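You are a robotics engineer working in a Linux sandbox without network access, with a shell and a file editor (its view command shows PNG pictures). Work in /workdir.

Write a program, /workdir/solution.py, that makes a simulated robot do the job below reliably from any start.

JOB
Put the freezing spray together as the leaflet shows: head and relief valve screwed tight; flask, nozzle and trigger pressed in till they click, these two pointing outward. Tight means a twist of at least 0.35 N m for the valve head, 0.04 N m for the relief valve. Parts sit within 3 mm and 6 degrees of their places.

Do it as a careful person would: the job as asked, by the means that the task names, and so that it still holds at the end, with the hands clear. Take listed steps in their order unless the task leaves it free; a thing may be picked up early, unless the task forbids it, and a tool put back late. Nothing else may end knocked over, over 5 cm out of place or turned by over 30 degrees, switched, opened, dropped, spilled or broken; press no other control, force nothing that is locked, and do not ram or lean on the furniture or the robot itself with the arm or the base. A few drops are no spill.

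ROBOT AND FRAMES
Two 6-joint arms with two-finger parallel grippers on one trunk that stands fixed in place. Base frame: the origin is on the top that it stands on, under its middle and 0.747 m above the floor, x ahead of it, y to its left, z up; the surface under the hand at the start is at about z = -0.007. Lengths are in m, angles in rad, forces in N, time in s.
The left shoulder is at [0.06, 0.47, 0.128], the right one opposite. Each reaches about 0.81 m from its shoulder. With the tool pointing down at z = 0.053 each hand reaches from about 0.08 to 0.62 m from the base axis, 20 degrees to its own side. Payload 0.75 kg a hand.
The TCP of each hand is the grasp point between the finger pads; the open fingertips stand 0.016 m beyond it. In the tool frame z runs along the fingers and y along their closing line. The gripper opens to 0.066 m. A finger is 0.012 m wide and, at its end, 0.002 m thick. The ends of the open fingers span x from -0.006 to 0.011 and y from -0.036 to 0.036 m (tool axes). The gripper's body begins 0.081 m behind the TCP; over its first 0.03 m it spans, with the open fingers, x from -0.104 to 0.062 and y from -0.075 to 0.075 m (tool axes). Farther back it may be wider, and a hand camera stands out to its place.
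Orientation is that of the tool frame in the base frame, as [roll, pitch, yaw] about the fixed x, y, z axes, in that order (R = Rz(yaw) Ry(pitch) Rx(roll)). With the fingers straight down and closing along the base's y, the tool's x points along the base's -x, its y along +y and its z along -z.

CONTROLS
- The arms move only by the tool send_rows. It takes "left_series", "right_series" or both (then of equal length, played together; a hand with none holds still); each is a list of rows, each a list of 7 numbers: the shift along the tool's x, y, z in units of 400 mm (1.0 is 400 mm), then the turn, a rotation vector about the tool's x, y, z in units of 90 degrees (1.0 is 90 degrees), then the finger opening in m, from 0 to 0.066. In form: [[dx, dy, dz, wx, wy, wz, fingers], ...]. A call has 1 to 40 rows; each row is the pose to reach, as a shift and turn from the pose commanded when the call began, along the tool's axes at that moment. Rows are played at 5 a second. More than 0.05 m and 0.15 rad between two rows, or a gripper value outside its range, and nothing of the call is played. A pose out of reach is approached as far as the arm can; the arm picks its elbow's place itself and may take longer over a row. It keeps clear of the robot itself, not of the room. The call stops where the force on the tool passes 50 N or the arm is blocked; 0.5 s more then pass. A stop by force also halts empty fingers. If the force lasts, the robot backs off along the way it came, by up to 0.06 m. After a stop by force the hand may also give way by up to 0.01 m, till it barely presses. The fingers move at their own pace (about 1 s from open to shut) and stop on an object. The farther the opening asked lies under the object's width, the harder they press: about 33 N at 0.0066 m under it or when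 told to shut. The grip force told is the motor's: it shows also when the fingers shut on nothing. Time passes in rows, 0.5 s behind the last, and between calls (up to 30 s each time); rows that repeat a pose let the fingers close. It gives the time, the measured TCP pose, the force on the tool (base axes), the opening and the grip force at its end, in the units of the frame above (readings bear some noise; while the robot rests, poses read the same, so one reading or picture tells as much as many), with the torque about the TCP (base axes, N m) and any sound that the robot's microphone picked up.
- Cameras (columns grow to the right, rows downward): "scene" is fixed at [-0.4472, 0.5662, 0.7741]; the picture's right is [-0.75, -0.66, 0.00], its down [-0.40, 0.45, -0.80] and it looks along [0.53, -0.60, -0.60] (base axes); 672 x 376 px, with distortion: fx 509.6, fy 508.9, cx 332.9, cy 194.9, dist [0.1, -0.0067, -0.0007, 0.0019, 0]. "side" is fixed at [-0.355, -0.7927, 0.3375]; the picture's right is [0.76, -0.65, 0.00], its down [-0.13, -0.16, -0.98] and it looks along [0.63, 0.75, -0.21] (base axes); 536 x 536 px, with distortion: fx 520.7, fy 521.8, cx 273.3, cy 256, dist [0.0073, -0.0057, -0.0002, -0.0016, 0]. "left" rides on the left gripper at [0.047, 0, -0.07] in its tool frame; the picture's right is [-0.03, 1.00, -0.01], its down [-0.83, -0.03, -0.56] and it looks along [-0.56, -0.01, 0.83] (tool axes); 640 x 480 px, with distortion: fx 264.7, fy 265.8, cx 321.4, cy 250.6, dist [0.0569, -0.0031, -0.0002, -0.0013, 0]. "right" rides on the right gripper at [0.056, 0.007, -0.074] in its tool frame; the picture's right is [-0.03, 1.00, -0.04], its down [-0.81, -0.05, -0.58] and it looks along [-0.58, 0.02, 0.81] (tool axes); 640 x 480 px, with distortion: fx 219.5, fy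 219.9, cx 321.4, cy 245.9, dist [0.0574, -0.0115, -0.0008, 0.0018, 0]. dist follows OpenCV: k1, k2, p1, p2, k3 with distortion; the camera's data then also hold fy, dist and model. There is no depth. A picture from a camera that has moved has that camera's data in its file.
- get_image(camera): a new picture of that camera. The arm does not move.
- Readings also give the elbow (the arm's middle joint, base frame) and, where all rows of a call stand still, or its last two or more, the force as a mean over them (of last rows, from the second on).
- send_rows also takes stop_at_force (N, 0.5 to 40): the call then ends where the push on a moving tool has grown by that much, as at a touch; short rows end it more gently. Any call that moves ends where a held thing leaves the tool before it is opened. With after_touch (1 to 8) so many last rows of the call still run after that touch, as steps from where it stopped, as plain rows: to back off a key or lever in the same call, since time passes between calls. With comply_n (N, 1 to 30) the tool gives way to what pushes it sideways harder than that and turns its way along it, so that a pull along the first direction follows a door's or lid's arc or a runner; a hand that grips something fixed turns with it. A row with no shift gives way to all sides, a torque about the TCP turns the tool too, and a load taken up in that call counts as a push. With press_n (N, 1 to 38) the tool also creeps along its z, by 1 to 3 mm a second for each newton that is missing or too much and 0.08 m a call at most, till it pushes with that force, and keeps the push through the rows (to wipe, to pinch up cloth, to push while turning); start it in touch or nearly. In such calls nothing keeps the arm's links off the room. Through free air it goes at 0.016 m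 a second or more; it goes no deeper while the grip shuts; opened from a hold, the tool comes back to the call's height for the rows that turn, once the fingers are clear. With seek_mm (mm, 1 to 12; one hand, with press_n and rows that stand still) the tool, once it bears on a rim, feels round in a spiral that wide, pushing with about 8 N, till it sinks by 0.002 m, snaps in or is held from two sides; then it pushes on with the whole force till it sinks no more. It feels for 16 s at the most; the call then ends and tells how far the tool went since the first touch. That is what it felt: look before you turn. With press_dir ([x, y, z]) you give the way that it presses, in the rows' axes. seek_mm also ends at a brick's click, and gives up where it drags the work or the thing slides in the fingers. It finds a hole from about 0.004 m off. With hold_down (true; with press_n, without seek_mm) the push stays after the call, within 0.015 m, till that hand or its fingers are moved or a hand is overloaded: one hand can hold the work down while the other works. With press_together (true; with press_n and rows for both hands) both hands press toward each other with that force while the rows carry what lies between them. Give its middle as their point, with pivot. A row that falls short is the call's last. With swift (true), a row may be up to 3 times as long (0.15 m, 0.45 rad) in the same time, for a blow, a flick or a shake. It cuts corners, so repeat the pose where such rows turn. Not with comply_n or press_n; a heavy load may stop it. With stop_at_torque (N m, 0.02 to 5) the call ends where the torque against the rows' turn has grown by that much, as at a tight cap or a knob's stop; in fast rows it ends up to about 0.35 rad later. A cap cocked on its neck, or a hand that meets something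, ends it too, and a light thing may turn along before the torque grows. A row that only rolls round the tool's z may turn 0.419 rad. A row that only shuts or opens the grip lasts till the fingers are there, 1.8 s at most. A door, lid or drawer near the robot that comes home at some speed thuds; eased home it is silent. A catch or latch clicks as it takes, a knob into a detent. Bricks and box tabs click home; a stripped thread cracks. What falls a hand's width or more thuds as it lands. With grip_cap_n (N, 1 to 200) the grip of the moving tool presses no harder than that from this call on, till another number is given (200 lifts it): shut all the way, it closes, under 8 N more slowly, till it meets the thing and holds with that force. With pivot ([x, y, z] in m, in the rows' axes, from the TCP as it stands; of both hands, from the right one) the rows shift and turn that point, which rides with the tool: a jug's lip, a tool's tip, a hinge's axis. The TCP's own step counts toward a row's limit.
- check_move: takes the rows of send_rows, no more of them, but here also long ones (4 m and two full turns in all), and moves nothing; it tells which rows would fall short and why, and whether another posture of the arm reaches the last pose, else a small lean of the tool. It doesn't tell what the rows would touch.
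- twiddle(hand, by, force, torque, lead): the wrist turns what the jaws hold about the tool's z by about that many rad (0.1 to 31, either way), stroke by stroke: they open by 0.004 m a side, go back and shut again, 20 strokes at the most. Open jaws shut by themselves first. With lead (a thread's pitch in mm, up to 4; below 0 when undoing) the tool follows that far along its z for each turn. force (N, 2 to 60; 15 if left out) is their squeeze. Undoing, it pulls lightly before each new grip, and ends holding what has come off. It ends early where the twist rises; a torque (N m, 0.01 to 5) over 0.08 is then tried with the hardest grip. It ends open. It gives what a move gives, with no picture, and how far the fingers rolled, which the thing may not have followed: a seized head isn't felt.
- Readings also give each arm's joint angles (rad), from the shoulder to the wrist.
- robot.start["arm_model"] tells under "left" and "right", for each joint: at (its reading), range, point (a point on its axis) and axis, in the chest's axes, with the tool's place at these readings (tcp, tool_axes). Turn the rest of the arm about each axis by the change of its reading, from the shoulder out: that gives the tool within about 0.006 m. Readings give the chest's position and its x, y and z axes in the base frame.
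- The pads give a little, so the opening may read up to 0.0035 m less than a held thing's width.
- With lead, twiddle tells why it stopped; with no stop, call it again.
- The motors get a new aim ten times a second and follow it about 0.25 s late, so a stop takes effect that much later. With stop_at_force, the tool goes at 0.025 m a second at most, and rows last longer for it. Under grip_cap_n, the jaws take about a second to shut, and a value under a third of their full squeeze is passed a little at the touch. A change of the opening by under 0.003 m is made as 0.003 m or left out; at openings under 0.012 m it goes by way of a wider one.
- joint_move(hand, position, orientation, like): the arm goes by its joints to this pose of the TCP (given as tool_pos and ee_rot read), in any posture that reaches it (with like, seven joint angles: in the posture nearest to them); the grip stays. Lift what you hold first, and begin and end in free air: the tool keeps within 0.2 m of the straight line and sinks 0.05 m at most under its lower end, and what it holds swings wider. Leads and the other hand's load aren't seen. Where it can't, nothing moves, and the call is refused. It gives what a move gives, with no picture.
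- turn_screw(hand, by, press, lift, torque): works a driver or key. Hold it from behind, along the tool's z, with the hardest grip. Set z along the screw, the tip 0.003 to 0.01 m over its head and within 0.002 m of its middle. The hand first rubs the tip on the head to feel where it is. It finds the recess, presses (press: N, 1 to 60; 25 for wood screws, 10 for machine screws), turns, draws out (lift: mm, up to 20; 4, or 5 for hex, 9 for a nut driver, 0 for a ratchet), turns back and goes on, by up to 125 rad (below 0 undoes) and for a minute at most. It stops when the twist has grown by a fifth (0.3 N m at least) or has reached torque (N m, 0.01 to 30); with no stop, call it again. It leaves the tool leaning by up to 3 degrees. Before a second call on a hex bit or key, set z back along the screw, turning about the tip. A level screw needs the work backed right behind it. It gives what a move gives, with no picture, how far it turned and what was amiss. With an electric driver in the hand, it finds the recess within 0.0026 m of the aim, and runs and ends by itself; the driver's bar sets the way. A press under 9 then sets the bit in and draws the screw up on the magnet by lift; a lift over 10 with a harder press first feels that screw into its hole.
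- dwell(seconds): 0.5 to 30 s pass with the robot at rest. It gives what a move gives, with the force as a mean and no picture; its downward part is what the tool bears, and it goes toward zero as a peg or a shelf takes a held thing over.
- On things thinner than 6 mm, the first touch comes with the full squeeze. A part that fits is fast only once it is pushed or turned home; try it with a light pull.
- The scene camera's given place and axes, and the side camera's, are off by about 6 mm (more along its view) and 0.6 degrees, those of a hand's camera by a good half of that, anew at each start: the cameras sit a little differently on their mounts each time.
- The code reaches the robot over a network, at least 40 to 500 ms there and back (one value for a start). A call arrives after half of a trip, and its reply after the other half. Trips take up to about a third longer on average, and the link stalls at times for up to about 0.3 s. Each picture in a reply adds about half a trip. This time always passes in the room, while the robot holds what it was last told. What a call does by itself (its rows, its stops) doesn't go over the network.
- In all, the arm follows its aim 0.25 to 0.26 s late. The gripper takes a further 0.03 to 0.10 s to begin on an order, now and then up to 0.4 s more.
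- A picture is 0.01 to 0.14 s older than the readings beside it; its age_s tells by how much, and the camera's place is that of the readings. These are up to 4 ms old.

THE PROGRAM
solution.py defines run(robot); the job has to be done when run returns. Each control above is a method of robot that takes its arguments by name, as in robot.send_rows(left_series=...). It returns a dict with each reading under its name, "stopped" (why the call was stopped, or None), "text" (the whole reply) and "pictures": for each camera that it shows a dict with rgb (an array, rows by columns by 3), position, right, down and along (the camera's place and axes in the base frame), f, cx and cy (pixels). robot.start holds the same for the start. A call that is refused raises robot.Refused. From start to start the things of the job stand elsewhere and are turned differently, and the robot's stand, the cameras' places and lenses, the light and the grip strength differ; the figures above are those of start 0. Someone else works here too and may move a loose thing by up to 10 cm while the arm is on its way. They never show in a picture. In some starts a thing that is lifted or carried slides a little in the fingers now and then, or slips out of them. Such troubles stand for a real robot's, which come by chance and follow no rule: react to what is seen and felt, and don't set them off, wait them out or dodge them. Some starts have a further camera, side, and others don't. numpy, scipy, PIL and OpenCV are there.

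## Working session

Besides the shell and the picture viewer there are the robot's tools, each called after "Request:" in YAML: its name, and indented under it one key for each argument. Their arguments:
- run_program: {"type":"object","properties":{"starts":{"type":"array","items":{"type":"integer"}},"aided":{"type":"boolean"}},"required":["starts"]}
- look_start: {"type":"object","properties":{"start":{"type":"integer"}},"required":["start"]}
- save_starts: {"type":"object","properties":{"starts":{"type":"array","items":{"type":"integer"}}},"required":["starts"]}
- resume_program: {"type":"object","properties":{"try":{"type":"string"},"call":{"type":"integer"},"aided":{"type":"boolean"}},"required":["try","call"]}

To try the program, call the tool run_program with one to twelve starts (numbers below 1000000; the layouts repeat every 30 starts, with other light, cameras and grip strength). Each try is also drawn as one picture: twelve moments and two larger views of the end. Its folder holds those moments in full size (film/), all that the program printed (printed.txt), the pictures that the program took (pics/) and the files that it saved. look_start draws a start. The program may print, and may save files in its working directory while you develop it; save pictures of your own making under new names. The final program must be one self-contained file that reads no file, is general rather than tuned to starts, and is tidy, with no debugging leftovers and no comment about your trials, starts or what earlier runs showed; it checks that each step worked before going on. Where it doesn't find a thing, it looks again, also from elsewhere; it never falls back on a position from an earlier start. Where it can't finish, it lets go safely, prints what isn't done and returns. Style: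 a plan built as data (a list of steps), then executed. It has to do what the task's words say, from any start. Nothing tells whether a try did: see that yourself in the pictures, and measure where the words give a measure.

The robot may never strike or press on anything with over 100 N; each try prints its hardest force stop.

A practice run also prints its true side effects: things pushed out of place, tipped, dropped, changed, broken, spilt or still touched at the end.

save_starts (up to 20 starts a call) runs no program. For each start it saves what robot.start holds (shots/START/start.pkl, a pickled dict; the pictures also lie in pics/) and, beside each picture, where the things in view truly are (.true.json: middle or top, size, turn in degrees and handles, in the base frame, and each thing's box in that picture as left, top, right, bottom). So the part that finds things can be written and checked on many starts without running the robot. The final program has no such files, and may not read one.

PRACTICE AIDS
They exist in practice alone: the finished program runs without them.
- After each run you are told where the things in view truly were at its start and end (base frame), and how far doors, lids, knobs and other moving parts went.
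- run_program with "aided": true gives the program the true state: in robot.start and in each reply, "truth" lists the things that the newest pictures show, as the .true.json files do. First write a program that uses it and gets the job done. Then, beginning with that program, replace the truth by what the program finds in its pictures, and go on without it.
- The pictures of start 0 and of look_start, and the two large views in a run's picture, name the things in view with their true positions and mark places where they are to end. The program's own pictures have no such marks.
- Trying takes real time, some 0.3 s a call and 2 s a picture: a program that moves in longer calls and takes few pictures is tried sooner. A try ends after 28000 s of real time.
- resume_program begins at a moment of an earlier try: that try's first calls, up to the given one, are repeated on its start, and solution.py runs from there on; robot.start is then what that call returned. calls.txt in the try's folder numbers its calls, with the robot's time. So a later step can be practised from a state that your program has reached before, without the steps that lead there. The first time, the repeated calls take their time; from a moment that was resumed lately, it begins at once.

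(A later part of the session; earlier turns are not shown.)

```bash
cd /workdir && sed -n 328,402p lib/i_handling.py; cat w/ed.py; grep -n "ring_tint" -r lib w/*.py
```

```text
            poses += [self.hand_at(pose, 28, yaws[0]) for pose in self.rolled(middle)]
        return inverse(thing.pose) @ self.roomiest(arm, name, poses)

    def approach(self, arm, name):
        """Bring the open fingers round a part, watching it on the way; tell the grasp."""
        thing = self.things[name]
        arm.fingers, self.clicked = WIDE_OPEN, False
        grasp = self.grasp(arm, name)
        for _ in range(3):
            planned = thing.pose @ grasp
            self.arrive(arm, shifted(planned, 0.075 * Z))
            if not self.review(arm, name):
                self.lose(name)
            grasp = self.grasp(arm, name)
            if norm(twist_between(planned, thing.pose @ grasp) / spread(12, 20)) < 1:
                break
        arm.fingers = self.gape(name)
        arm.move(shifted(thing.pose @ grasp, 0.034 * Z), step=0.02)
        if self.look(arm, name)[name] < 0:
            self.lose(name)
        arm.settle(shifted(thing.pose @ grasp, 0.026 * Z), leeway=FAIR)
        by_touch = thing.crosswise or name == "ring" and abs(apply(grasp, TIPS)[2]) < 0.001
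        arm.move(shifted(thing.pose @ grasp, (0.007 if by_touch else 0.003) * Z), step=0.008)
        thing.loosen(spread([1, 1, 0], 0))
        if self.look(arm, name)[name] < -0.1:
            self.lose(name)
        if by_touch:
            self.sink(arm, shifted(thing.pose @ grasp, (0.002 if thing.crosswise else -0.001) * Z))
        else:
            arm.settle(thing.pose @ grasp, leeway=spread(0.8, 1))
        return grasp

    def pick(self, arm, name):
        """Take a part, lift it a little, and see that it has come along."""
        part, thing, grasp = PARTS[name], self.things[name], self.approach(arm, name)
        self.source = thing.pose
        self.misses.append(thing.pose @ grasp)
        if (arm.pose - thing.pose @ grasp)[2, 3] < 0.005:
            arm.grip(part.grip * self.world.mm)
        aside = abs((inverse(arm.pose) @ thing.pose @ grasp)[0, 3])
        off_centre = name in ON_PEGS and not thing.crosswise and aside > 0.0022
        if abs(arm.tool.opening - self.width(name)) > 0.004 or off_centre:
            arm.grip(self.gape(name))
            thing.loosen(spread([3, 3, 0], [0, 0, 0 if thing.round else 6]))
            raise Setback(f"the fingers missed the {name}")
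        held = inverse(arm.pose) @ turned(thing.pose, bearing(grasp[:3, 0]) * thing.round)
        held[1, 3] *= name != "ring"
        if name == "nozzle" and not thing.crosswise:
            held = min([held, *self.rolled(held)], key=lambda pose: abs(pose[1, 2]))
        thing.put(arm.tool, held, spread(1, [1, 2, 1.5]))
        self.gripped, self.shown = arm.tool.opening, 0.0
        self.check_hold(arm, name)
        arm.move(shifted(arm.pose, 0.025 * Z), step=0.008)
        if name == "ring" and apply(grasp, TIPS)[2] < -0.003:
            arm.grip(35 * self.world.mm)  # flattened sides keep the ring from swivelling
        self.check_hold(arm, name)
        self.misses = []

    def check_hold(self, arm, name, *others):
        """See how a part lies in the fingers now, for it may have slid; tell how others show."""
        view = arm.view()
        fit = self.world.fit(self.things[name], view)
        # The same sight again would add only its errors.
        if not (fit and self.shown > 0 and fit.support > 0.38 + self.shown and fit.surprise < 1.5):
            self.follow_slide(self.things[name], view)
        if (self.shown > 0 or self.shown == 0 and name != "ring") and self.holds(arm, name):
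            return {other: self.world.observe(self.things[other], view, 0.2) for other in others}
        if name == "ring" or not self.holds(arm, name):
            self.things[name].parent = None
            arm.grip(self.gape(name))
        raise Setback(f"the {name} does not show in the fingers")

    def follow_slide(self, thing, view):
        for slide in (spread([0.6, 0.2, 0.7], [0.4, 1.5, 0.4]), spread([3, 0.5, 4], [1, 13, 2])):
            thing.loosen(slide, TIPS)
def ed(p,*pairs):
    p='/workdir/'+p; s=open(p).read()
    for a,b in zip(pairs[::2],pairs[1::2]):
        assert s.count(a)==1,(s.count(a),a)
        s=s.replace(a,b)
    open(p,'w').write(s)
def meth(p,name,new):
    """replace a whole method"""
    import re
    p='/workdir/'+p; s=open(p).read(); assert s.count(f'    def {name}(')==1,name
    i=s.index(f'    def {name}('); m=re.compile(r'\n\n+(?=    [d@#]|[^ \n])').search(s,i); j=m.start()+1 if m else len(s)
    open(p,'w').write(s[:i]+new.strip('\n')+'\n'+s[j:] if new else s[:i]+s[j+1:])
lib/j_job.py:326:        widths = 0.25 * ramp(tints / self.ring_tint, 0.1, 1).sum(1)
lib/i_handling.py:78:        self.ring_tint = 0.0
lib/i_handling.py:539:            self.ring_tint = max(np.percentile(top @ ORANGE, 70), 15)
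w/dev.py:88:_wrap(Job,'ring_offset',after=lambda r,j:say('offset',f'{r:.2f}',rstate(),f'tint {j.ring_tint:.0f}'))
w/dry2.py:7:    j.world.observe=lambda *a:.4; j.ring_tint=28
```

```bash
cd /workdir && cat lib/h_arm.py; cat w/rp.py; cat w/build.sh
```

```text
# ---------------------------------------------------------------- the arms

class Setback(Exception):
    """A step did not go as planned."""


TIPS = np.array([3, 0, 16.8]) * MM
FINE, FAIR, ROUGH = spread([0.5, 0.5, 1.5], 0.8), spread([0.9, 0.9, 1.5], 1), spread([2, 2, 3], 1.5)
WIDE_OPEN = 0.066


class Arm:
    """Moves a hand to true poses, aiming past each joint's sag and friction."""

    FRICTION = np.array([2.4, 13, 6, 2, 2.8, 2]) * 1e-3
    SCATTER = np.array([1.2, 2.5, 4, 0.8, 2.2, 1.2]) * 1e-3
    STIFFNESS = np.array([200, 290, 450, 60, 60, 20])
    REACH = 0.59
    RAIL = np.linspace([0, -55, -100], [0, 55, -100], 7) * MM

    def __init__(self, job, side):
        self.job, self.side = job, side
        self.tool = job.world.tools[side]
        self.aim, self.fingers = self.tool.joints, WIDE_OPEN
        self.bias, self.stand = np.zeros(6), None
        self.sign = np.sign(self.tool.shoulder[1])
        self.inward = -self.sign * np.pi / 2

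    @property
    def pose(self):
        return self.tool.pose

    def reading(self, name):
        return np.array(self.job.reply[f"{self.side}_{name}"])

    def station(self, x, y, z):
        """The hand looking down and inward, with y counted toward its own side."""
        return frame([x, self.sign * y, z], pointing(self.inward))

    def swing(self, pose):
        """How far the hand is turned from facing inward, the way round that the wrist can."""
        ahead = bearing(apply(pose, -0.2 * Z) - self.tool.shoulder)
        return wrap(ahead - self.inward) + wrap(bearing(pose[:3, 1]) - np.pi / 2 - ahead)

    def closing_along(self, line):
        """The less swung of the two yaws at which the fingers close along a line."""
        return self.inward + wrap(2 * (bearing(line) - self.inward) + np.pi) / 2

    def within_reach(self, pose):
        """The pose, drawn toward the shoulder if the arm would be stretched there."""
        wrist = apply(pose, -0.2 * Z) - self.tool.shoulder
        excess = norm(wrist[:2]) - np.sqrt(max(self.REACH ** 2 - wrist[2] ** 2, 0))
        return shifted(pose, -max(excess, 0) * unit(wrist * [1, 1, 0]))

    def as_read(self, pose):
        """Where the robot takes the hand to be at a true pose, as it keeps clear of itself."""
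        return self.tool.linkage.forward(self.joints_for(pose))[0]

    def strain(self, pose):
        """How ill a pose suits the arm: swung round, leaning, stretched or cramped."""
        joints = self.tool.joints_for(pose)
        if joints is None:
            return np.inf
        rail = apply(self.as_read(pose), self.RAIL) - self.tool.shoulder
        cramped = (0.146 - norm(rail[:, :2]).min()) / 0.002
        stretched = (norm(apply(pose, -0.24 * Z) - self.tool.shoulder) - 0.57) / 0.006
        straight_wrist, wound_up = (0.45 - abs(joints[4])) / 0.06, (abs(joints[5]) - 2.5) / 0.1
        return (self.swing(pose) ** 2 / 2 + norm(pose[:2, 2] / 0.25) ** 2
                + max(cramped, stretched, straight_wrist, wound_up, 0) ** 2)

    def joints_for(self, goal):
        joints = self.tool.joints_for(goal)
        if joints is None:
            raise Setback(f"the {self.side} arm does not reach")
        return joints

    def aim_for(self, joints, change, force=0.0):
        """The aim that leaves the joints here after a change, pressing down with a force."""
        lift = self.tool.linkage.forward(joints)[1][2]
        lever = abs(lift[1])
        sag = np.array([0, 0.06 * lever - 0.006, 0.016 * lever, 0, 0, 0]) + self.bias
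        friction = self.FRICTION + np.array([0, 0.018 * (lever - 0.3), 0, 0, 0, 0])
        sense = np.sign(change) * (abs(change) > 0.0005)
        return joints - sag + sense * friction - lift * force / self.STIFFNESS

    def send(self, aims, **options):
        """Play joint aims as rows."""
        for first in range(0, len(aims), 40):
            back = inverse(self.tool.linkage.forward(self.aim)[0])
            steps = [back @ self.tool.linkage.forward(aim)[0] for aim in aims[first:first + 40]]
            rows = [np.r_[s[:3, 3] / 0.4, rotvec(s[:3, :3]) / (np.pi / 2), self.fingers].tolist()
                    for s in steps]
            reply = self.job.call("send_rows", **{self.side + "_series": rows}, **options)
            self.aim = aims[first + len(rows) - 1]
            if reply["stopped"]:
                self.job.anchor()  # a stop makes both arms forget their aims
                raise Setback(reply["stopped"])
            if "out of reach" in reply["text"]:
                self.job.anchor(self)

    def anchor(self, joints=None):
        """Give the arm an absolute aim, so that later rows start from a known one."""
        joints = self.tool.joints if joints is None else joints
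        aim = self.aim_for(joints, joints - self.tool.joints) + self.bias
        pose = self.tool.linkage.forward(aim)[0]
        self.job.call("joint_move", hand=self.side, position=pose[:3, 3].tolist(),
                      orientation=Rotation.from_matrix(pose[:3, :3]).as_euler("xyz").tolist(),
                      like=np.insert(aim, 2, 0).tolist())
        self.aim, self.bias = aim, np.zeros(6)

    def change_posture(self, goal):
        """Go to a goal by the joints; only short stages take the wrist through its stretch."""
        *stages, last = np.linspace(self.tool.joints, self.joints_for(goal), 15)[1:]
        for joints in stages:
            with suppress(Setback):
                self.anchor(joints)
        self.anchor(last)

    def move(self, *goals, step=0.033):
        """Go through the goals along straight lines."""
        aims, pose, joints = [], self.pose, self.tool.joints
        for goal in map(self.within_reach, goals):
            way = twist_between(pose, goal)
            count = int(max(norm(way[:3]) / step, norm(way[3:]) / 0.11)) + 1
            for i in range(count):
                before, joints = joints, self.joints_for(nudged(pose, way * (i + 1) / count))
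                aims.append(self.aim_for(joints, (joints - before) * count))
            pose = goal
        self.send(aims + aims[-1:] * 2)

    def correction(self, goal, lever, leeway):
        """A small joint change toward the goal by as few joints as will do, and the miss."""
        reach, weights = self.pose[:3, :3] @ lever, 1 / leeway[:, None]
        miss = (weights * carried(twist_between(self.pose, goal)[:, None], reach))[:, 0]
        slopes = weights * carried(self.tool.jacobian, reach)
        options = []
        for moving in product((0, 1), repeat=6):
            used = slopes * moving
            change = np.linalg.lstsq(used, miss, rcond=1e-3)[0]
            scatter = np.sum((used * self.SCATTER) ** 2) / 2
            options.append((norm(used @ change - miss) ** 2 + scatter, change))
        return min(options, key=lambda option: option[0])[1], norm(miss)

    def settle(self, goal, lever=TIPS, leeway=FINE):
        """Ease the hand onto a goal, minding most the point at this lever in the tool's axes."""
        if self.correction(goal, lever, spread(6, 2))[1] > 1:
            self.move(goal, step=0.02)
        for enough in np.maximum(np.linspace(0.2, 2.4, 12), 1.2):
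            change, miss = self.correction(goal, lever, leeway)
            if miss < enough or not change.any():
                return
            joints = self.tool.joints + change
            self.send([self.aim_for(joints, change)] * 2)
            self.bias = np.clip(self.bias + 0.3 * (self.tool.joints - joints), -0.012, 0.012)

    def creep(self, goal, force=0.0):
        joints = self.joints_for(goal)
        self.send([self.aim_for(joints, joints - self.tool.joints, force)] * 2)

    def bear(self, force, aside=(0, 0)):
        """Press down where the hand stands or has taken its stand, aiming so far aside."""
        joints, ways = self.tool.joints, np.linalg.pinv(self.tool.jacobian, 1e-2)
        if self.stand is not None:
            joints = self.stand + ways[:, 2] * (self.tool.jacobian[2] @ (joints - self.stand))
        self.send([self.aim_for(joints + ways[:, :2] @ aside, -0.005 * ways[:, 2], force)] * 3)

    def grip(self, opening, **options):
        """Set the fingers, and let the arm stop pressing."""
        self.fingers = float(np.clip(opening, 0, WIDE_OPEN))
        self.send([self.aim_for(self.tool.joints, np.zeros(6))] * 4, **options)

    def roll(self, angle, opening, **options):
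        """Set the fingers, then turn the last joint alone, clockwise as seen from the wrist."""
        lead = [self.aim] * (0 if opening == self.fingers else 2)
        sense = np.sign(self.tool.jacobian[3:, 5] @ self.pose[:3, 2]) * np.eye(6)[5]
        shares = np.linspace(0, angle, int(abs(angle) / 0.33) + 2)[1:]
        self.fingers = opening
        self.send(lead + [self.aim + sense * share for share in (*shares, angle)], **options)

    def view(self):
        data = self.job.robot.get_image(camera=self.side)["pictures"][self.side]
        return View(self.job.world.cameras[self.side], self.job.reply, data)
import sys; sys.path.insert(0,'/workdir/w')
from ro import *
W=lambda v,n:cv2.blur(v['wall'].mean((1,2))[:,None],(1,n))
def A(c,n,lo=3.5): return lambda v:fin(.25*ramp(tints(v),lo,c*W(v,n)).sum(1),v)
def A2(c,lo=.12): return lambda v:fin(.25*ramp(tints(v)/(c*v['wall'].mean((1,2))[:,None]),lo,1).sum(1),v)
def A3(c,lo=.12): return lambda v:fin(.25*ramp(tints(v)/(c*np.median(v['wall'])),lo,1).sum(1),v)
def B(c): return lambda v:fin(.25*ramp(tints(v)/(c*v['tint']*W(v,9)/v['top']),.12,1).sum(1),v)
def C(c,lo): return lambda v:fin(.25*ramp(tints(v)-lo,0,c*np.median(v['wall'])).sum(1),v)
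def Dd(c,lo,p): return lambda v:fin(.25*ramp(tints(v)-lo-np.percentile(v['wall']@ORANGE,p),0,c*np.median(v['wall'])).sum(1),v)
M=dict(old=old,A3=A3(.8),C=C(.7,3),C2=C(.6,3.5),C3=C(.5,4),D=Dd(.65,2,90),D2=Dd(.65,2.5,50),D3=Dd(.55,3,70))
R=[r for r in R if '234' not in r[0]['run'] or r[0]['rnd']<4]
print({r[0]['run']:np.percentile(r[0]['wall']@ORANGE,[50,90]).round(1).tolist() for r in R})
print([ (r[0]['run'],round(r[0]['top']),round(np.median(r[0]['wall']))) for r in R[::12]])
rows=np.array([[len(r),abs(np.mean([v['e'] for v in r])),*[norm(np.sum([f(v) for v in r],0)) for f in M.values()]] for r in R]); a=rows[rows[:,0]==4]; b=rows[rows[:,0]<4]
for i,k in enumerate(M):
    m=a[:,2+i]; bad=np.sort(m[a[:,1]>2.85]); print(k,np.corrcoef(a[a[:,1]>1.5,1],m[a[:,1]>1.5])[0,1].round(2),bad[:6].round(2),'good under',[(m[a[:,1]<=2.85]<t).sum() for t in(bad[0]-.15,bad[0],bad[2])],'of',(a[:,1]<=2.85).sum(),'cut min',np.sort(b[b[:,1]>2.85,2+i])[:3].round(2))
print(len(R),(rows[:,1]<=2.85).sum())
#!/bin/bash
# build.sh [final | experiment files...]
cd /workdir
if [ "$1" = final ]; then cat lib/*.py > solution.py; else cat lib/*.py "$@" w/dev.py > solution.py; fi
python3 -m py_compile solution.py && wc -l solution.py
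```

```bash
cd /workdir && cat w/ro.py; sed -n 70,130p w/dev.py; cat w/dry2.py; cat lib/a_geometry.py | sed -n 1,105p; grep -n "ORANGE" -r lib; grep -n "def colours" -A12 lib/*.py
```

```text
import sys; sys.path.insert(0,'/workdir/w')
from rb import *
from itertools import groupby
globals().update({k:v for k,v in G.items() if k[0]!='_'})
V=pickle.load(open('/workdir/w/bands.pkl','rb')); R=[list(g) for _,g in groupby(V,lambda v:(v['run'],v['rnd']))]
def fin(w,v): return (2.5*ramp(w,.1,.5)+w)@v['ways']/90
def tints(v): return cv2.blur(v['rgb'][:,24:]@ORANGE,(1,3))
def old(v): return fin(.25*ramp(tints(v)/v['tint'],.1,1).sum(1),v)
def peak(lo,mul):
    def f(v):
        t=tints(v); ref=np.clip(t.max()*mul,lo*v['tint'],v['tint']); return fin(.25*ramp(t,.1*v['tint'],ref).sum(1),v)
    return f
def wall(c,p=1):
    def f(v):
        t=tints(v); w=cv2.blur(v['rgb'][:,2:14].mean((1,2))[:,None],(1,9)); ref=np.maximum(v['tint']**(1-p)*(c*w)**p,15)
        return fin(.25*ramp(t,.1*v['tint'],ref).sum(1),v)
    return f
M=dict(old=old,pk=peak(.5,1.3),pk2=peak(.4,1.5),wall=wall(.8),wall2=wall(.8,.5))
if __name__=='__main__':
  rows=[]
  for r in R:
    e=abs(np.mean([v['e'] for v in r])); m=[max(norm(np.cumsum([f(v) for v in r],0))[-1:]) for f in M.values()]; rows.append([len(r),e,*m])
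    if len(r)==4: print(r[0]['run'],r[0]['n'],f'{e:.1f}',*[f'{x:.2f}' for x in m],'tint',r[0]['tint'],'peak',[round(tints(v).max()) for v in r],'wall',[round(float(v['rgb'][:,2:14].mean())) for v in r])
  rows=np.array(rows); a=rows[(rows[:,0]==4)&(rows[:,1]>1.5)]
  print(dict(zip(M,np.corrcoef(a[:,1:].T)[0,1:].round(2))))
def ringoff():
    if not TRUTH: return ''
    o=np.mean([TRUTH[NAMES[n]]['centre'][:2] for n in('flask','sleeve','foot')],0); c=np.array(TRUTH['seal ring']['corners'])[:,:2]-o; s=np.linalg.lstsq(np.c_[2*c,np.ones(4)],(c**2).sum(1),rcond=None)[0]
    return (2*s[:2]+TRUTH['seal ring']['centre'][:2]-o)/3*1000
def rstate():
    if not TRUTH: return 0,0,0
    t,f,h=TRUTH['seal ring'],TRUTH['spray flask'],TRUTH['valve head']
    o=np.array(h['centre'][:2])*.6+.4*np.array(f['centre'][:2])
    c=(np.array(t['corners'])[:,:2]-o)*1000; s=np.linalg.lstsq(np.c_[2*c,np.ones(4)],(c**2).sum(1),rcond=None)[0]
    e=(s[:2]+2*(t['centre'][:2]-o)*1000)/3
    return round(float(norm(e)),1),round(bearing(e)/DEG),h['yaw']-f['yaw']
def _ringlog(r,j,a,*N):
    t=j.things['ring']
    if 'ring' in N and isinstance(t.parent,Tool) and TRUTH:
        c=np.array(TRUTH['seal ring']['corners']); n=unit(np.cross(c[2]-c[0],c[3]-c[1])); say('ring est',(t.pose-j.things['flask'].pose)[:3,3]*1000,t.pose[:2,2]/DEG,'true',(tpose('flask')[:3,3]-TRUTH['seal ring']['centre'])*-1000-2.2*Z,n[:2]*np.sign(n[2])/DEG)
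_wrap(Handler,'look',after=_ringlog)
_wrap(Handler,'look',after=lambda r,j,a,*N:[say('yaw',f'{twist_between(j.seat(n),j.things[n].local)[5]/DEG:.1f}',rel(n)) for n in N[-1:] if n in('trigger','nozzle') and j.things[n].parent is j.things['head']])
_wrap(Job,'ring_bulge',after=lambda r,j,s:say('bulge',f'{norm(r):.2f}',rstate(),f'{bearing(r)/DEG:.0f}'))
_wrap(Job,'ring_offset',after=lambda r,j:say('offset',f'{r:.2f}',rstate(),f'tint {j.ring_tint:.0f}'))
_wrap(Job,'catch_flask',after=lambda r,j,y:print('caught flask',not j.popped))
_wrap(Handler,'stand_up',after=lambda r,j,a,n:say('stood',rel(n)))
def rel(n):
    """true pose of a part on its carrier"""
    try:
        k=TRUTH['spray parts stand']['size'][0]/.22; L=inverse(tpose(PARTS[n].on))@tpose(n)
        return f"{n}{L[:3,3]*1000-np.array(PARTS[n].seat)*k}y{wrap(bearing(L[:3,0])-bearing(PARTS[n].seat))/DEG:.0f}t{TRUTH[NAMES[n]].get('tilt',0)}"
    except KeyError: return ''
def _nodes(j): w=j.world; return [None,w.table,j.spot,*w.things.values(),*w.tools.values(),*[t.parent for t in w.tools.values()],*w.cameras.values()]
def _plain(o): return {k:v for k,v in vars(o).items() if isinstance(v,(int,float,str,np.ndarray,np.generic)) or k in('mounted','strokes','misses')}
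CALL0=[0]; START0=[None]
def checkpoint(j,name):
    w=j.world; N=_nodes(j); n=CALL0[0]+len(LOG)-1; A=[None,*j.arms]
    pickle.dump(dict(call=n,belief=(w.belief.mean,w.belief.cov),nodes=[(N.index(x.parent),_plain(x)) for x in N[1:]],arms=[_plain(a) for a in j.arms],job=_plain(j),roles={k:A.index(getattr(j,k)) for k in('holder','worker','steadying')},truth={k:dict(v) for k,v in TRUTH.items()},reply={k:v for k,v in j.reply.items() if k!='pictures'}),open(f'ck_{name}.pkl','wb'))
    if not os.path.exists('start.pkl'): pickle.dump(START0[0] or j.robot.start,open('start.pkl','wb'))
    return n
def restore(robot,run,step):
    d=pickle.load(open(f'/workdir/runs/{run}/ck_{step}.pkl','rb')); robot.start=START0[0]=pickle.load(open(f'/workdir/runs/{run}/start.pkl','rb')); j=Job(robot); j.reply=d['reply']; w=j.world; N=_nodes(j); CALL0[0]=d['call']
    w.belief.mean,w.belief.cov=d['belief']; vars(j).update(d['job']); TRUTH.update({k:Short(v) for k,v in d['truth'].items()})
    for x,(p,v) in zip(N[1:],d['nodes']): x.parent=N[p]; vars(x).update(v)
    for a,v in zip(j.arms,d['arms']): vars(a).update(v)
    for k,i in d['roles'].items(): setattr(j,k,[None,*j.arms][i])
    return j
def resume(robot,prefix):
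    import glob
    J=lambda r:np.r_[r['left_joint angles'],r['right_joint angles']]
    p=min(glob.glob(f'/workdir/runs/{prefix}*/ck_*.pkl'),key=lambda p:norm(J(pickle.load(open(p,'rb'))['reply'])-J(robot.start)))
    say('resumed',p); return restore(robot,p.split('/')[-2],p.split('ck_')[-1][:-4])
CAP=globals().get('CAP',4700); _attempt=attempt; T0=time.time()
def attempt(job,action,*a):
    i=next((i for i,s in enumerate(PLAN) if s[1:]==(action,*a)),None)
    if os.path.exists('/workdir/STOP') or os.path.exists('STOP'): raise RuntimeError('stopped by hand')
    n=checkpoint(job,i) if i is not None and not os.path.exists(f'ck_{i}.pkl') else CALL0[0]+len(LOG)-1
    say(f'== {i} {action.__name__}',*a,f'call {n} real {time.time()-T0:.0f} k {job.world.scale:.3f}')
    r=_attempt(job,action,*a)
    if TRUTH and i is not None and i>1: say('true',*[rel(n) for n in(a or job.mounted[1:]*(i>12))])
    return r
_run=run
def run(robot):
    t0=time.time(); c0=time.process_time()
    try: _run(Spy(robot))
    except Exception: say(traceback.format_exc()); print("CRASH",traceback.format_exc()[-200:])
# walk through code paths with a kinematic stand-in, to catch slips of the pen
import sys; sys.path.insert(0,'/workdir/w')
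import dry as D, traceback, pickle, numpy as np
def job(step,run='092_start213'):
    j=D.dry(run,step); st=j.robot.start
    for a in j.arms: a.view=(lambda a:lambda:D.View(j.world.cameras[a.side],j.reply,st['pictures'][a.side]))(a)
    j.world.observe=lambda *a:.4; j.ring_tint=28
    return j
def t(label,j,cur,f):
    j.cur=cur
    try: r=f(); print(label,'ok',j.n,r)
    except Exception as e: print(label,type(e).__name__,j.n,[f'{f.name}:{f.lineno}' for f in traceback.extract_tb(e.__traceback__) if f.name!='f'][1:],e)
if __name__=='__main__':
    j=job(7); t('ring',j,'ring',j.lay_ring); t('unhook',j,'ring',lambda:j.unhook_ring(j.worker,D.X))
    j=job(12); j.renew_hold=lambda:0; t('slack',j,'head',lambda:j.slacken('head')); t('seat',j,'head',j.seat_ring); j.come_over('head',0); j.popped=True; t('pop',j,'head',lambda:j.line_up('head',0))
    j=job(2); j.set_on('flask',2); t('flask',j,'flask',lambda:j.mount('flask'))
    j=job(15); t('pick',j,'trigger',lambda:j.take('trigger')); t('trig',j,'trigger',lambda:j.mount('trigger'))
    j=job(18); t('finish',j,'head',j.finish)
    j.listen('pop'); print(j.popped,j.clicked); j.listen('snap'); print(j.popped,j.clicked); j.listen('snap'); print(j.popped,j.clicked)
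import re
from contextlib import contextmanager, suppress
from dataclasses import dataclass, replace
from functools import cached_property, lru_cache
from itertools import accumulate, cycle, product

import cv2
import numpy as np
from scipy.spatial import ConvexHull
from scipy.spatial.transform import Rotation
from scipy.special import ndtri
from scipy.stats import qmc

MM = 0.001
DEG = np.pi / 180
X, Y, Z = np.eye(3)


# ---------------------------------------------------------------- geometry

def rot(vector):
    return cv2.Rodrigues(np.asarray(vector, float))[0]


def rotvec(matrix):
    return Rotation.from_matrix(matrix).as_rotvec()


def frame(position=(0, 0, 0), rotation=None):
    pose = np.eye(4)
    pose[:3, 3] = position
    if rotation is not None:
        pose[:3, :3] = rotation
    return pose


def inverse(pose):
    return frame(-pose[:3, :3].T @ pose[:3, 3], pose[:3, :3].T)


def apply(pose, points):
    return np.asarray(points, float) @ pose[:3, :3].T + pose[:3, 3]


def nudged(pose, twist):
    """The pose shifted, and turned about its own origin, in the axes it is given in."""
    return frame(pose[:3, 3] + twist[:3], rot(twist[3:]) @ pose[:3, :3])


def shifted(pose, shift):
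    return frame(pose[:3, 3] + shift, pose[:3, :3])


def turned(pose, angle):
    """The pose turned about its own z."""
    return pose @ frame(rotation=rot(Z * angle))


def all_turns(pose, count=12):
    return [turned(pose, 2 * np.pi * i / count) for i in range(count)]


def twist_between(start, goal):
    return np.r_[goal[:3, 3] - start[:3, 3], rotvec(goal[:3, :3] @ start[:3, :3].T)]


def carried(slopes, lever):
    """Twists (as columns) about one point, restated about the point at this lever from it."""
    return np.vstack([slopes[:3] + np.cross(slopes[3:].T, lever).T, slopes[3:]])


def spread(shift, turn):
    """Standard deviations of a twist, from millimetres and degrees."""
    return np.r_[np.ones(3) * shift * MM, np.ones(3) * turn * DEG]


def norm(vectors):
    return np.sqrt(np.sum(np.square(vectors), axis=-1))


def unit(vectors):
    return vectors / np.maximum(norm(vectors), 1e-12)[..., None]


def dot(a, b):
    return np.sum(a * b, axis=-1)


def wrap(angle):
    return (angle + np.pi) % (2 * np.pi) - np.pi


def bearing(vector):
    return np.arctan2(vector[1], vector[0])


def pointing(yaw, tilt=0.0):
    """The tool's axes with the camera facing yaw and the fingers tilted that way from down."""
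    return rot(Z * yaw) @ rot(-Y * tilt) @ np.diag([-1.0, 1.0, -1.0])


def turn_onto(a, b):
    """The smallest rotation vector that takes direction a to direction b."""
    axis = np.cross(a, b)
    return unit(axis) * np.arctan2(norm(axis), a @ b)
lib/d_pictures.py:5:ORANGE = np.array([0.85, -1, 0.15])  # weighs a colour's channels so that grey and blue give little
lib/j_job.py:325:        tints = cv2.blur(view.colours(head.pose[:3, 3] + band * self.world.mm) @ ORANGE, (1, 3))
lib/i_handling.py:539:            self.ring_tint = max(np.percentile(top @ ORANGE, 70), 15)
lib/g_world.py:55:    def colours(self, points):
lib/g_world.py-56-        pixels = self.picture.project(apply(inverse(self.camera.pose), points))
lib/g_world.py-57-        return remap(self.picture.rgb, pixels)
lib/g_world.py-58-
lib/g_world.py-59-
lib/g_world.py-60-class World:
lib/g_world.py-61-    """The places of the things and of the hands, kept up to date from the hands' pictures."""
lib/g_world.py-62-
lib/g_world.py-63-    SIGHT = 0.42
lib/g_world.py-64-
lib/g_world.py-65-    def __init__(self, start):
lib/g_world.py-66-        self.belief = belief = Belief()
lib/g_world.py-67-        self.size = belief.add([0.04])
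```

```bash
cd /workdir && cat w/rb.py; grep -n "def ramp" -A4 lib/*.py; export OMP_NUM_THREADS=1 OPENBLAS_NUM_THREADS=1; timeout 200 python w/rp.py; sed -n 305,330p lib/i_handling.py
```

```text
# gather the ring views: picture, camera, head pose, truth
import glob,re,sys,pickle,os,numpy as np,cv2
G={'__name__':'builtins'}
for f in sorted(glob.glob('/workdir/lib/*.py')): exec(compile(open(f).read(),f,'exec'),G)
def views(p):
    t=open(p+'/log.txt').read(); L=pickle.load(open(p+'/log.pkl','rb')); FI=pickle.load(open(p+'/fits.pkl','rb'))
    F={c:sorted(glob.glob(f'{p}/pics/*_{c}.png'),key=lambda f:int(os.path.basename(f).split('_')[0])) for c in('left','right','scene','side')}; T={}; S=[]
    for r in L:
        T.update({k['name']:k for k in r.get('truth',[])}); S.append(dict(T))
        for c,q in r.get('pictures',{}).items(): q['file']=F[c].pop(0) if F[c] else None
    out=[]; rnd=0; n=None
    for l in t.split('\n'):
        m=re.match(r'    fit (\d+)\w head',l)
        if m: n=int(m[1])
        if l.startswith('turn head 0'): rnd+=1
        m=re.match(r'bulge (\S+) \((\S+), (\S+),',l)
        if m:
            f=next(f for f in FI if f['n']==n and f['bodies'][0][0]=='head')
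            out.append(dict(run=p[-3:],rnd=rnd,fit=f,pic=L[n]['pictures'][f['side']],bulge=float(m[1]),off=float(m[2]),dir=float(m[3]),truth=S[n]))
    return out
if __name__=='__main__':
    V=sum([views(p) for p in sorted(sum([glob.glob(f'/workdir/runs/{a}*') for a in sys.argv[1:]],[])) if 'bulge' in open(p+'/log.txt').read() and '238' not in p],[])
    pickle.dump(V,open('/workdir/w/ringviews.pkl','wb')); print(len(V))
lib/d_pictures.py:8:def ramp(value, low, high):
lib/d_pictures.py-9-    return np.clip((value - low) / (high - low), 0, 1)
lib/d_pictures.py-10-
lib/d_pictures.py-11-
lib/d_pictures.py-12-def remap(image, pixels):
{'092/213': [-0.8, 0.5], '092/214': [1.2, 1.7], '092/216': [-0.2, 0.4], '092/219': [0.1, 1.2], '092/229': [0.2, 0.8], '092/234': [0.3, 1.2], '092/239': [0.4, 1.3], '093/239': [0.8, 1.8], '093/240': [0.7, 2.4], '093/241': [0.9, 2.6], '093/245': [-0.4, 0.1], '093/247': [0.8, 1.7], '093/248': [-0.3, 0.5], '093/251': [0.1, 1.1], '093/256': [-0.2, 0.4], '093/260': [-0.9, -0.4], '094/212': [1.0, 2.0], '094/239': [0.3, 1.2], '094/250': [-0.1, 0.5], '094/253': [0.5, 1.8], '094/254': [-0.5, 0.0], '094/255': [0.8, 1.5], '094/258': [-0.3, 0.9], '094/261': [2.8, 5.3], '094/263': [-0.2, 0.6], '096/302': [-0.1, 0.6], '096/307': [-0.5, 1.8], '096/311': [0.1, 0.6], '096/319': [-0.6, -0.1], '096/323': [0.2, 0.8], '096/324': [-0.8, -0.1], '096/325': [0.0, 1.3], '096/326': [0.1, 0.8], '096/327': [0.1, 1.2], '096/328': [-0.2, 0.5]}
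[('092/213', 41, 35), ('092/219', 22, 22), ('093/239', 28, 22), ('093/241', 28, 23), ('093/247', 81, 33), ('093/247', 81, 32), ('093/251', 29, 21), ('094/212', 33, 25), ('094/258', 49, 38), ('096/311', 29, 23), ('096/319', 34, 26), ('096/324', 41, 27), ('096/327', 23, 17)]
old 0.67 [1.17 1.18 1.2  1.37 1.47 1.65] good under [np.int64(16), np.int64(17), np.int64(18)] of 43 cut min [0.8  0.81 1.02]
A3 0.74 [1.68 1.84 1.87 2.06 2.09 2.2 ] good under [np.int64(23), np.int64(29), np.int64(32)] of 43 cut min [0.85 1.18 1.31]
C 0.73 [1.79 1.8  1.8  2.01 2.01 2.13] good under [np.int64(27), np.int64(29), np.int64(30)] of 43 cut min [0.88 1.13 1.26]
C2 0.73 [1.83 1.84 1.86 2.04 2.06 2.19] good under [np.int64(27), np.int64(29), np.int64(30)] of 43 cut min [0.92 1.16 1.26]
C3 0.73 [1.88 1.92 1.93 2.07 2.11 2.27] good under [np.int64(26), np.int64(29), np.int64(30)] of 43 cut min [0.96 1.19 1.27]
D 0.73 [1.7  1.86 1.89 1.95 2.07 2.08] good under [np.int64(22), np.int64(27), np.int64(31)] of 43 cut min [0.86 1.01 1.2 ]
D2 0.74 [1.8  1.87 1.91 2.04 2.11 2.16] good under [np.int64(25), np.int64(30), np.int64(31)] of 43 cut min [0.92 1.09 1.29]
D3 0.74 [1.79 1.91 1.94 2.01 2.12 2.17] good under [np.int64(25), np.int64(29), np.int64(31)] of 43 cut min [0.93 1.08 1.27]
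155 67
        if thing.crosswise:
            return self.side_grasp(arm, name)
        stand, middle, tips = self.things["stand"], thing.pose, part.tips
        off_rest = self.off_rest(name)
        yaws = arm.inward + np.arange(-150, 151, 15) * DEG
        leans = [part.lean] if part.lean else [0, -10 * DEG, -20 * DEG]
        if name in ON_PEGS:
            # The camera keeps to the part's outer side, unless that winds the wrist up.
            yaws, leans = [bearing(-middle[:3, 0])], [0]
            joints = arm.tool.joints_for(self.hand_at(middle, tips, yaws[0]))
            if joints is None or abs(joints[5]) > 2.6:
                yaws = [bearing(middle[:3, 0])]
            if norm(off_rest[:2]) > 4:
                tips = max(tips, PIN + 2.5)
        elif name == "ring" and norm(off_rest / [8, 25, 6]) < 1:
            middle = shifted(middle, -np.clip(off_rest[0], -3.5, 3.5) * mm * stand.pose[:3, 0])
            skews = [0] if self.apart("ring", "valve") > 0.055 else [-8, 0, 8]
            yaws = [bearing(way * stand.pose[:3, 1]) + skew * DEG
                    for way in (1, -1) for skew in skews]
        elif name == "ring":
            tips, leans = 0, [0, 12 * DEG]
        poses = [self.hand_at(middle, tips, yaw, lean) for yaw in yaws for lean in leans]
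        if name == "nozzle" and thing.parent is self.world.table and norm(off_rest[:2]) > 4:
            poses += [self.hand_at(pose, 28, yaws[0]) for pose in self.rolled(middle)]
        return inverse(thing.pose) @ self.roomiest(arm, name, poses)
```

```bash
cd /workdir && ls runs | tail -12; grep -n "turn valve" runs/096_start324/log.txt | tail -24; sed -n 1,68p w/dev.py | cut -c1-260
```

```text
095_start292
095_start296
096_start302
096_start307
096_start311
096_start319
096_start323
096_start324
096_start325
096_start326
096_start327
096_start328
936:turn valve 90: 4 hold 7 valve[-0.7 -0.7  2.2]y175t1 <foot [0.122, -0.012, 0.001] y-82.0 t0 z[-0.011, 0.014]>
944:turn valve 90: 6 hold 8 valve[-0.7  0.7  2.2]y85t0 <foot [0.122, -0.012, 0.001] y-82.0 t0 z[-0.012, 0.013]>
951:turn valve 90: 4 hold 8 valve[0.  0.  2.2]y-5t0 <foot [0.122, -0.012, 0.001] y-82.0 t0 z[-0.011, 0.013]>
959:turn valve 90: 4 hold 9 valve[ 0.7 -0.7  1.2]y-94t0 <foot [0.122, -0.012, 0.001] y-83.0 t0 z[-0.011, 0.013]>
966:turn valve 90: 3 hold 8 valve[0.  0.  1.2]y176t0 <foot [0.122, -0.012, 0.001] y-83.0 t0 z[-0.011, 0.013]>
974:turn valve 30: 6 hold 6 valve[0.  0.  1.2]y146t0 <foot [0.122, -0.012, 0.001] y-83.0 t0 z[-0.011, 0.013]>
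976:turn valve 30: 7 hold 12 valve[0.  0.  1.2]y116t0 <foot [0.122, -0.012, 0.001] y-83.0 t0 z[-0.011, 0.013]>
978:turn valve 30: 2 hold 11 valve[0.  0.  1.2]y86t0 <foot [0.121, -0.012, 0.001] y-83.0 t0 z[-0.011, 0.013]>
985:turn valve 30: 3 hold 9 valve[0.  0.  1.2]y55t0 <foot [0.121, -0.012, 0.001] y-82.0 t0 z[-0.011, 0.013]>
987:turn valve 30: -5 hold 7 valve[0.  0.  1.2]y25t0 <foot [0.121, -0.012, 0.001] y-82.0 t0 z[-0.011, 0.013]>
989:turn valve 30: 3 hold 7 valve[0.  0.  1.2]y-5t0 <foot [0.121, -0.012, 0.001] y-82.0 t0 z[-0.011, 0.013]>
996:turn valve 30: 13 hold 12 valve[0.  0.  1.2]y-33t0 <foot [0.121, -0.012, 0.001] y-83.0 t0 z[-0.011, 0.013]>
998:turn valve 30: 5 hold 10 valve[ 0.7 -0.7  1.2]y-33t1 <foot [0.122, -0.012, 0.002] y-85.0 t1 z[-0.011, 0.015]>
1000:turn valve 30: 13 hold 6 valve[ 0.7 -0.7  1.2]y-33t1 <foot [0.122, -0.012, 0.003] y-86.0 t1 z[-0.01, 0.017]>
1008:turn valve 30: 9 hold 9 valve[0.  0.  1.2]y-32t0 <foot [0.122, -0.013, 0.002] y-85.0 t0 z[-0.01, 0.014]>
1010:turn valve 30: 13 hold 9 valve[0.  0.  1.2]y-32t1 <foot [0.122, -0.013, 0.003] y-87.0 t1 z[-0.01, 0.016]>
1012:turn valve 30: 1 hold 7 valve[ 0.7 -0.7  1.2]y-32t2 <foot [0.122, -0.013, 0.004] y-86.0 t2 z[-0.01, 0.018]>
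1022:turn valve 30: 8 hold 3 valve[0.  0.  1.2]y-33t0 <foot [0.122, -0.013, 0.002] y-86.0 t0 z[-0.01, 0.014]>
1024:turn valve 30: 8 hold 9 valve[0.  0.  0.2]y-33t1 <foot [0.122, -0.013, 0.002] y-86.0 t1 z[-0.01, 0.015]>
1052:turn valve 30: 0 hold 5 valve[-0.7  0.7  0.2]y-33t0 <foot [0.121, -0.012, 0.001] y-86.0 t0 z[-0.011, 0.014]>
1054:turn valve 30: 12 hold 6 valve[0.7 0.8 0.2]y-32t0 <foot [0.12, -0.011, 0.001] y-88.0 t0 z[-0.011, 0.013]>
1056:turn valve 30: 26 hold 3 valve[0.  0.  0.2]y-33t0 <foot [0.121, -0.011, 0.001] y-92.0 t0 z[-0.011, 0.013]>
1065:turn valve 0: 6 hold 7 valve[0.  0.  0.2]y-33t0 <foot [0.121, -0.011, 0.001] y-93.0 t0 z[-0.011, 0.013]>
1069:turn valve 2: 23 hold 12 valve[0.  0.  0.2]y-32t0 <foot [0.121, -0.011, 0.0] y-94.0 t0 z[-0.012, 0.012]>


# ======== development wrapper (not part of the final program)
import os,pickle,time,traceback
cv2.setNumThreads(1)
np.set_printoptions(precision=1,suppress=True,linewidth=220)
NAMES=dict(foot='spray foot',flask='spray flask',sleeve='insulating sleeve',ring='seal ring',tube='dip tube',head='valve head',valve='relief valve',nozzle='spray nozzle',trigger='spray trigger',stand='spray parts stand')
TRUTH={}; LOG=[]; TILES=[]; FITS=[]; _out=open('log.txt','w')
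def say(*a): _out.write(' '.join(str(x) for x in a)+'\n'); _out.flush()
_print=print
def print(*a): say('##',*a); _print(*a)
def tpose(n):
    T=TRUTH; k=T['spray flask']['size'][2]/.127 if 'spray parts stand' not in T else T['spray parts stand']['size'][0]/.22
    t=T[NAMES[n]]; R=rot(Z*(t.get('yaw',0)+(180 if n=='trigger' else 0))*DEG)
    z=t['foot_top_z'][0] if 'foot_top_z' in t else t['top_z']-.0045*k
    return frame(np.r_[t['centre'][:2],z+(.05*k if n=='trigger' else 0)]+R@X*k*dict(nozzle=-.0285,trigger=-.0155).get(n,0),R)
def tile(fit,label='',S=200):
    o=fit.outline()
    if o is None: return None
    lo,hi=o.pixels.min(0),o.pixels.max(0); c=(lo+hi)/2; s=S*.7/max((hi-lo).max(),30)
    im=cv2.warpAffine(fit.picture.rgb[...,::-1].clip(0,255).astype(np.uint8),np.array([[s,0,S/2-s*c[0]],[0,s,S/2-s*c[1]]]),(S,S),flags=cv2.INTER_CUBIC); im=(255*(im/255)**.8).astype(np.uint8)
    for u in o.pixels: cv2.circle(im,tuple(int(v) for v in ((u-c)*s+S/2)*8),6,(255,255,0),-1,cv2.LINE_AA,3)
    im=im[::-1,::-1].copy()
    for col,t in(((0,0,0),3),((0,255,255),1)): cv2.putText(im,f'{label} {fit.support:.2f} s{fit.seen:.1f} m{fit.surprise:.1f}',(2,12),0,.4,col,t)
    return im
class Short(dict):
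    def __repr__(s): return f"<{s['name'].split()[-1]} {s['centre']} y{s.get('yaw')} t{s.get('tilt')} z{s.get('foot_top_z',s.get('top_z'))}>"
class Spy:
    def __init__(s,r): s.r=r; s.start=r.start; s.Refused=r.Refused; s.note(r.start,'start',{})
    def note(s,r,name,kw):
        TRUTH.update({t['name']:Short(t) for t in r.get('truth',[])}); LOG.append(dict(r,call=name,kw=kw,pictures={c:{**p,'rgb':None} for c,p in r.get('pictures',{}).items()}))
    def __getattr__(s,name):
        def f(**kw):
            if time.time()-T0>CAP or os.path.exists('/workdir/STOP'): raise RuntimeError('time cap')
            r=getattr(s.r,name)(**kw); s.note(r,name,kw)
            if 'time' in r:
                h=kw.get('hand') or('left' if 'left_series' in kw else 'right'); o={a:(len(b) if "series" in a else np.round(b,3).tolist()) for a,b in kw.items() if "hand" not in kw}
                extra=[l for l in r['text'].split('\n') if not l.startswith(('time','left_','right_','chest','left joints','right joints')) and l.strip()]
                say(f"  {CALL0[0]+len(LOG)-1} t{r['time']} {name.replace('send_rows','')}{h[0] if 'hand' in kw else ''}",str(o).replace('_series','').replace("'",''),np.array(r[h+'_tool_pos'])*1000,'F',r[h+'_ft_force'],'T',r[h+'_wrist_torque'],f"op{r[h+'_openi
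            return r
        return f
_fit=World.fit; QUIET=[0]
def _logged(self,thing,view):
    f=_fit(self,thing,view)
    if f and not QUIET[0] and f.seen>.2 and f.length>30:
        label=f"{view.n}{view.camera.parent.side[0]} {thing.name}"
        say(f'    fit {label} sup{f.support:.2f} seen{f.seen:.2f} len{f.length:.0f} m{f.surprise:.1f}',f.twist/spread(1,1))
        key=lambda b:next((k for k,s in SHAPES.items() if s.solids[0] is b.shape.solids[0]),None) or ('trunk' if b.shape is TRUNK_SHAPE else next(round(t.opening/MM,1) for t in self.tools.values() if t.body().shape is b.shape))
        FITS.append(dict(n=view.n,side=view.camera.parent.side,cast=view.camera.cast,camera=f.camera,prior=f.prior,bodies=[(key(b),b.pose,b.scale) for b in(f.body,*f.screens)],support=f.support,held=isinstance(thing.parent,Tool)))
        if f.support<.55 or f.surprise>4:
            t=tile(f,label)
            if t is not None: TILES.append(t)
    return f
World.fit=_logged
def _wrap(cls,name,before=None,after=None):
    g=getattr(cls,name)
    def f(*a,**k):
        if before: before(*a,**k)
        r=g(*a,**k)
        if after: after(r,*a,**k)
        return r
    setattr(cls,name,f)
def _q(v): QUIET[0]=v
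_wrap(World,'search',lambda *a:_q(1),lambda r,w,t,V,*a:(_q(0),say('search',t.name,len(V),r,t.pose[:3,3]*1000,f'{bearing(t.pose[:3,0])/DEG:.0f}',TRUTH.get(NAMES[t.name]))))
_wrap(View,'__init__',after=lambda r,v,*a:setattr(v,'n',len(LOG)-1))
_wrap(Handler,'sink',after=lambda r,j,a,g:say('sink left',f'{r*1000:.1f}',j.clicked))
_wrap(Handler,'pick',after=lambda r,j,a,n:say('in hand',n,f'swing {a.swing(a.pose)/DEG:.0f}',(j.world.body(j.things[n],j.things[n].local).world(PARTS[n].tips*Z)-TIPS)*1000,j.things[n].local[:2,2]/DEG,f'op {a.tool.opening*1000-PARTS[n].width*j.world.scale:.1f}'
_wrap(Job,'turn',after=lambda r,j,n,a,*p:say('turn',n,f'{a/DEG:.0f}: {r*100:.0f} hold {j.holder.reading("ft_force")[2]:.0f}',rel(n),TRUTH.get('spray foot','')))
```

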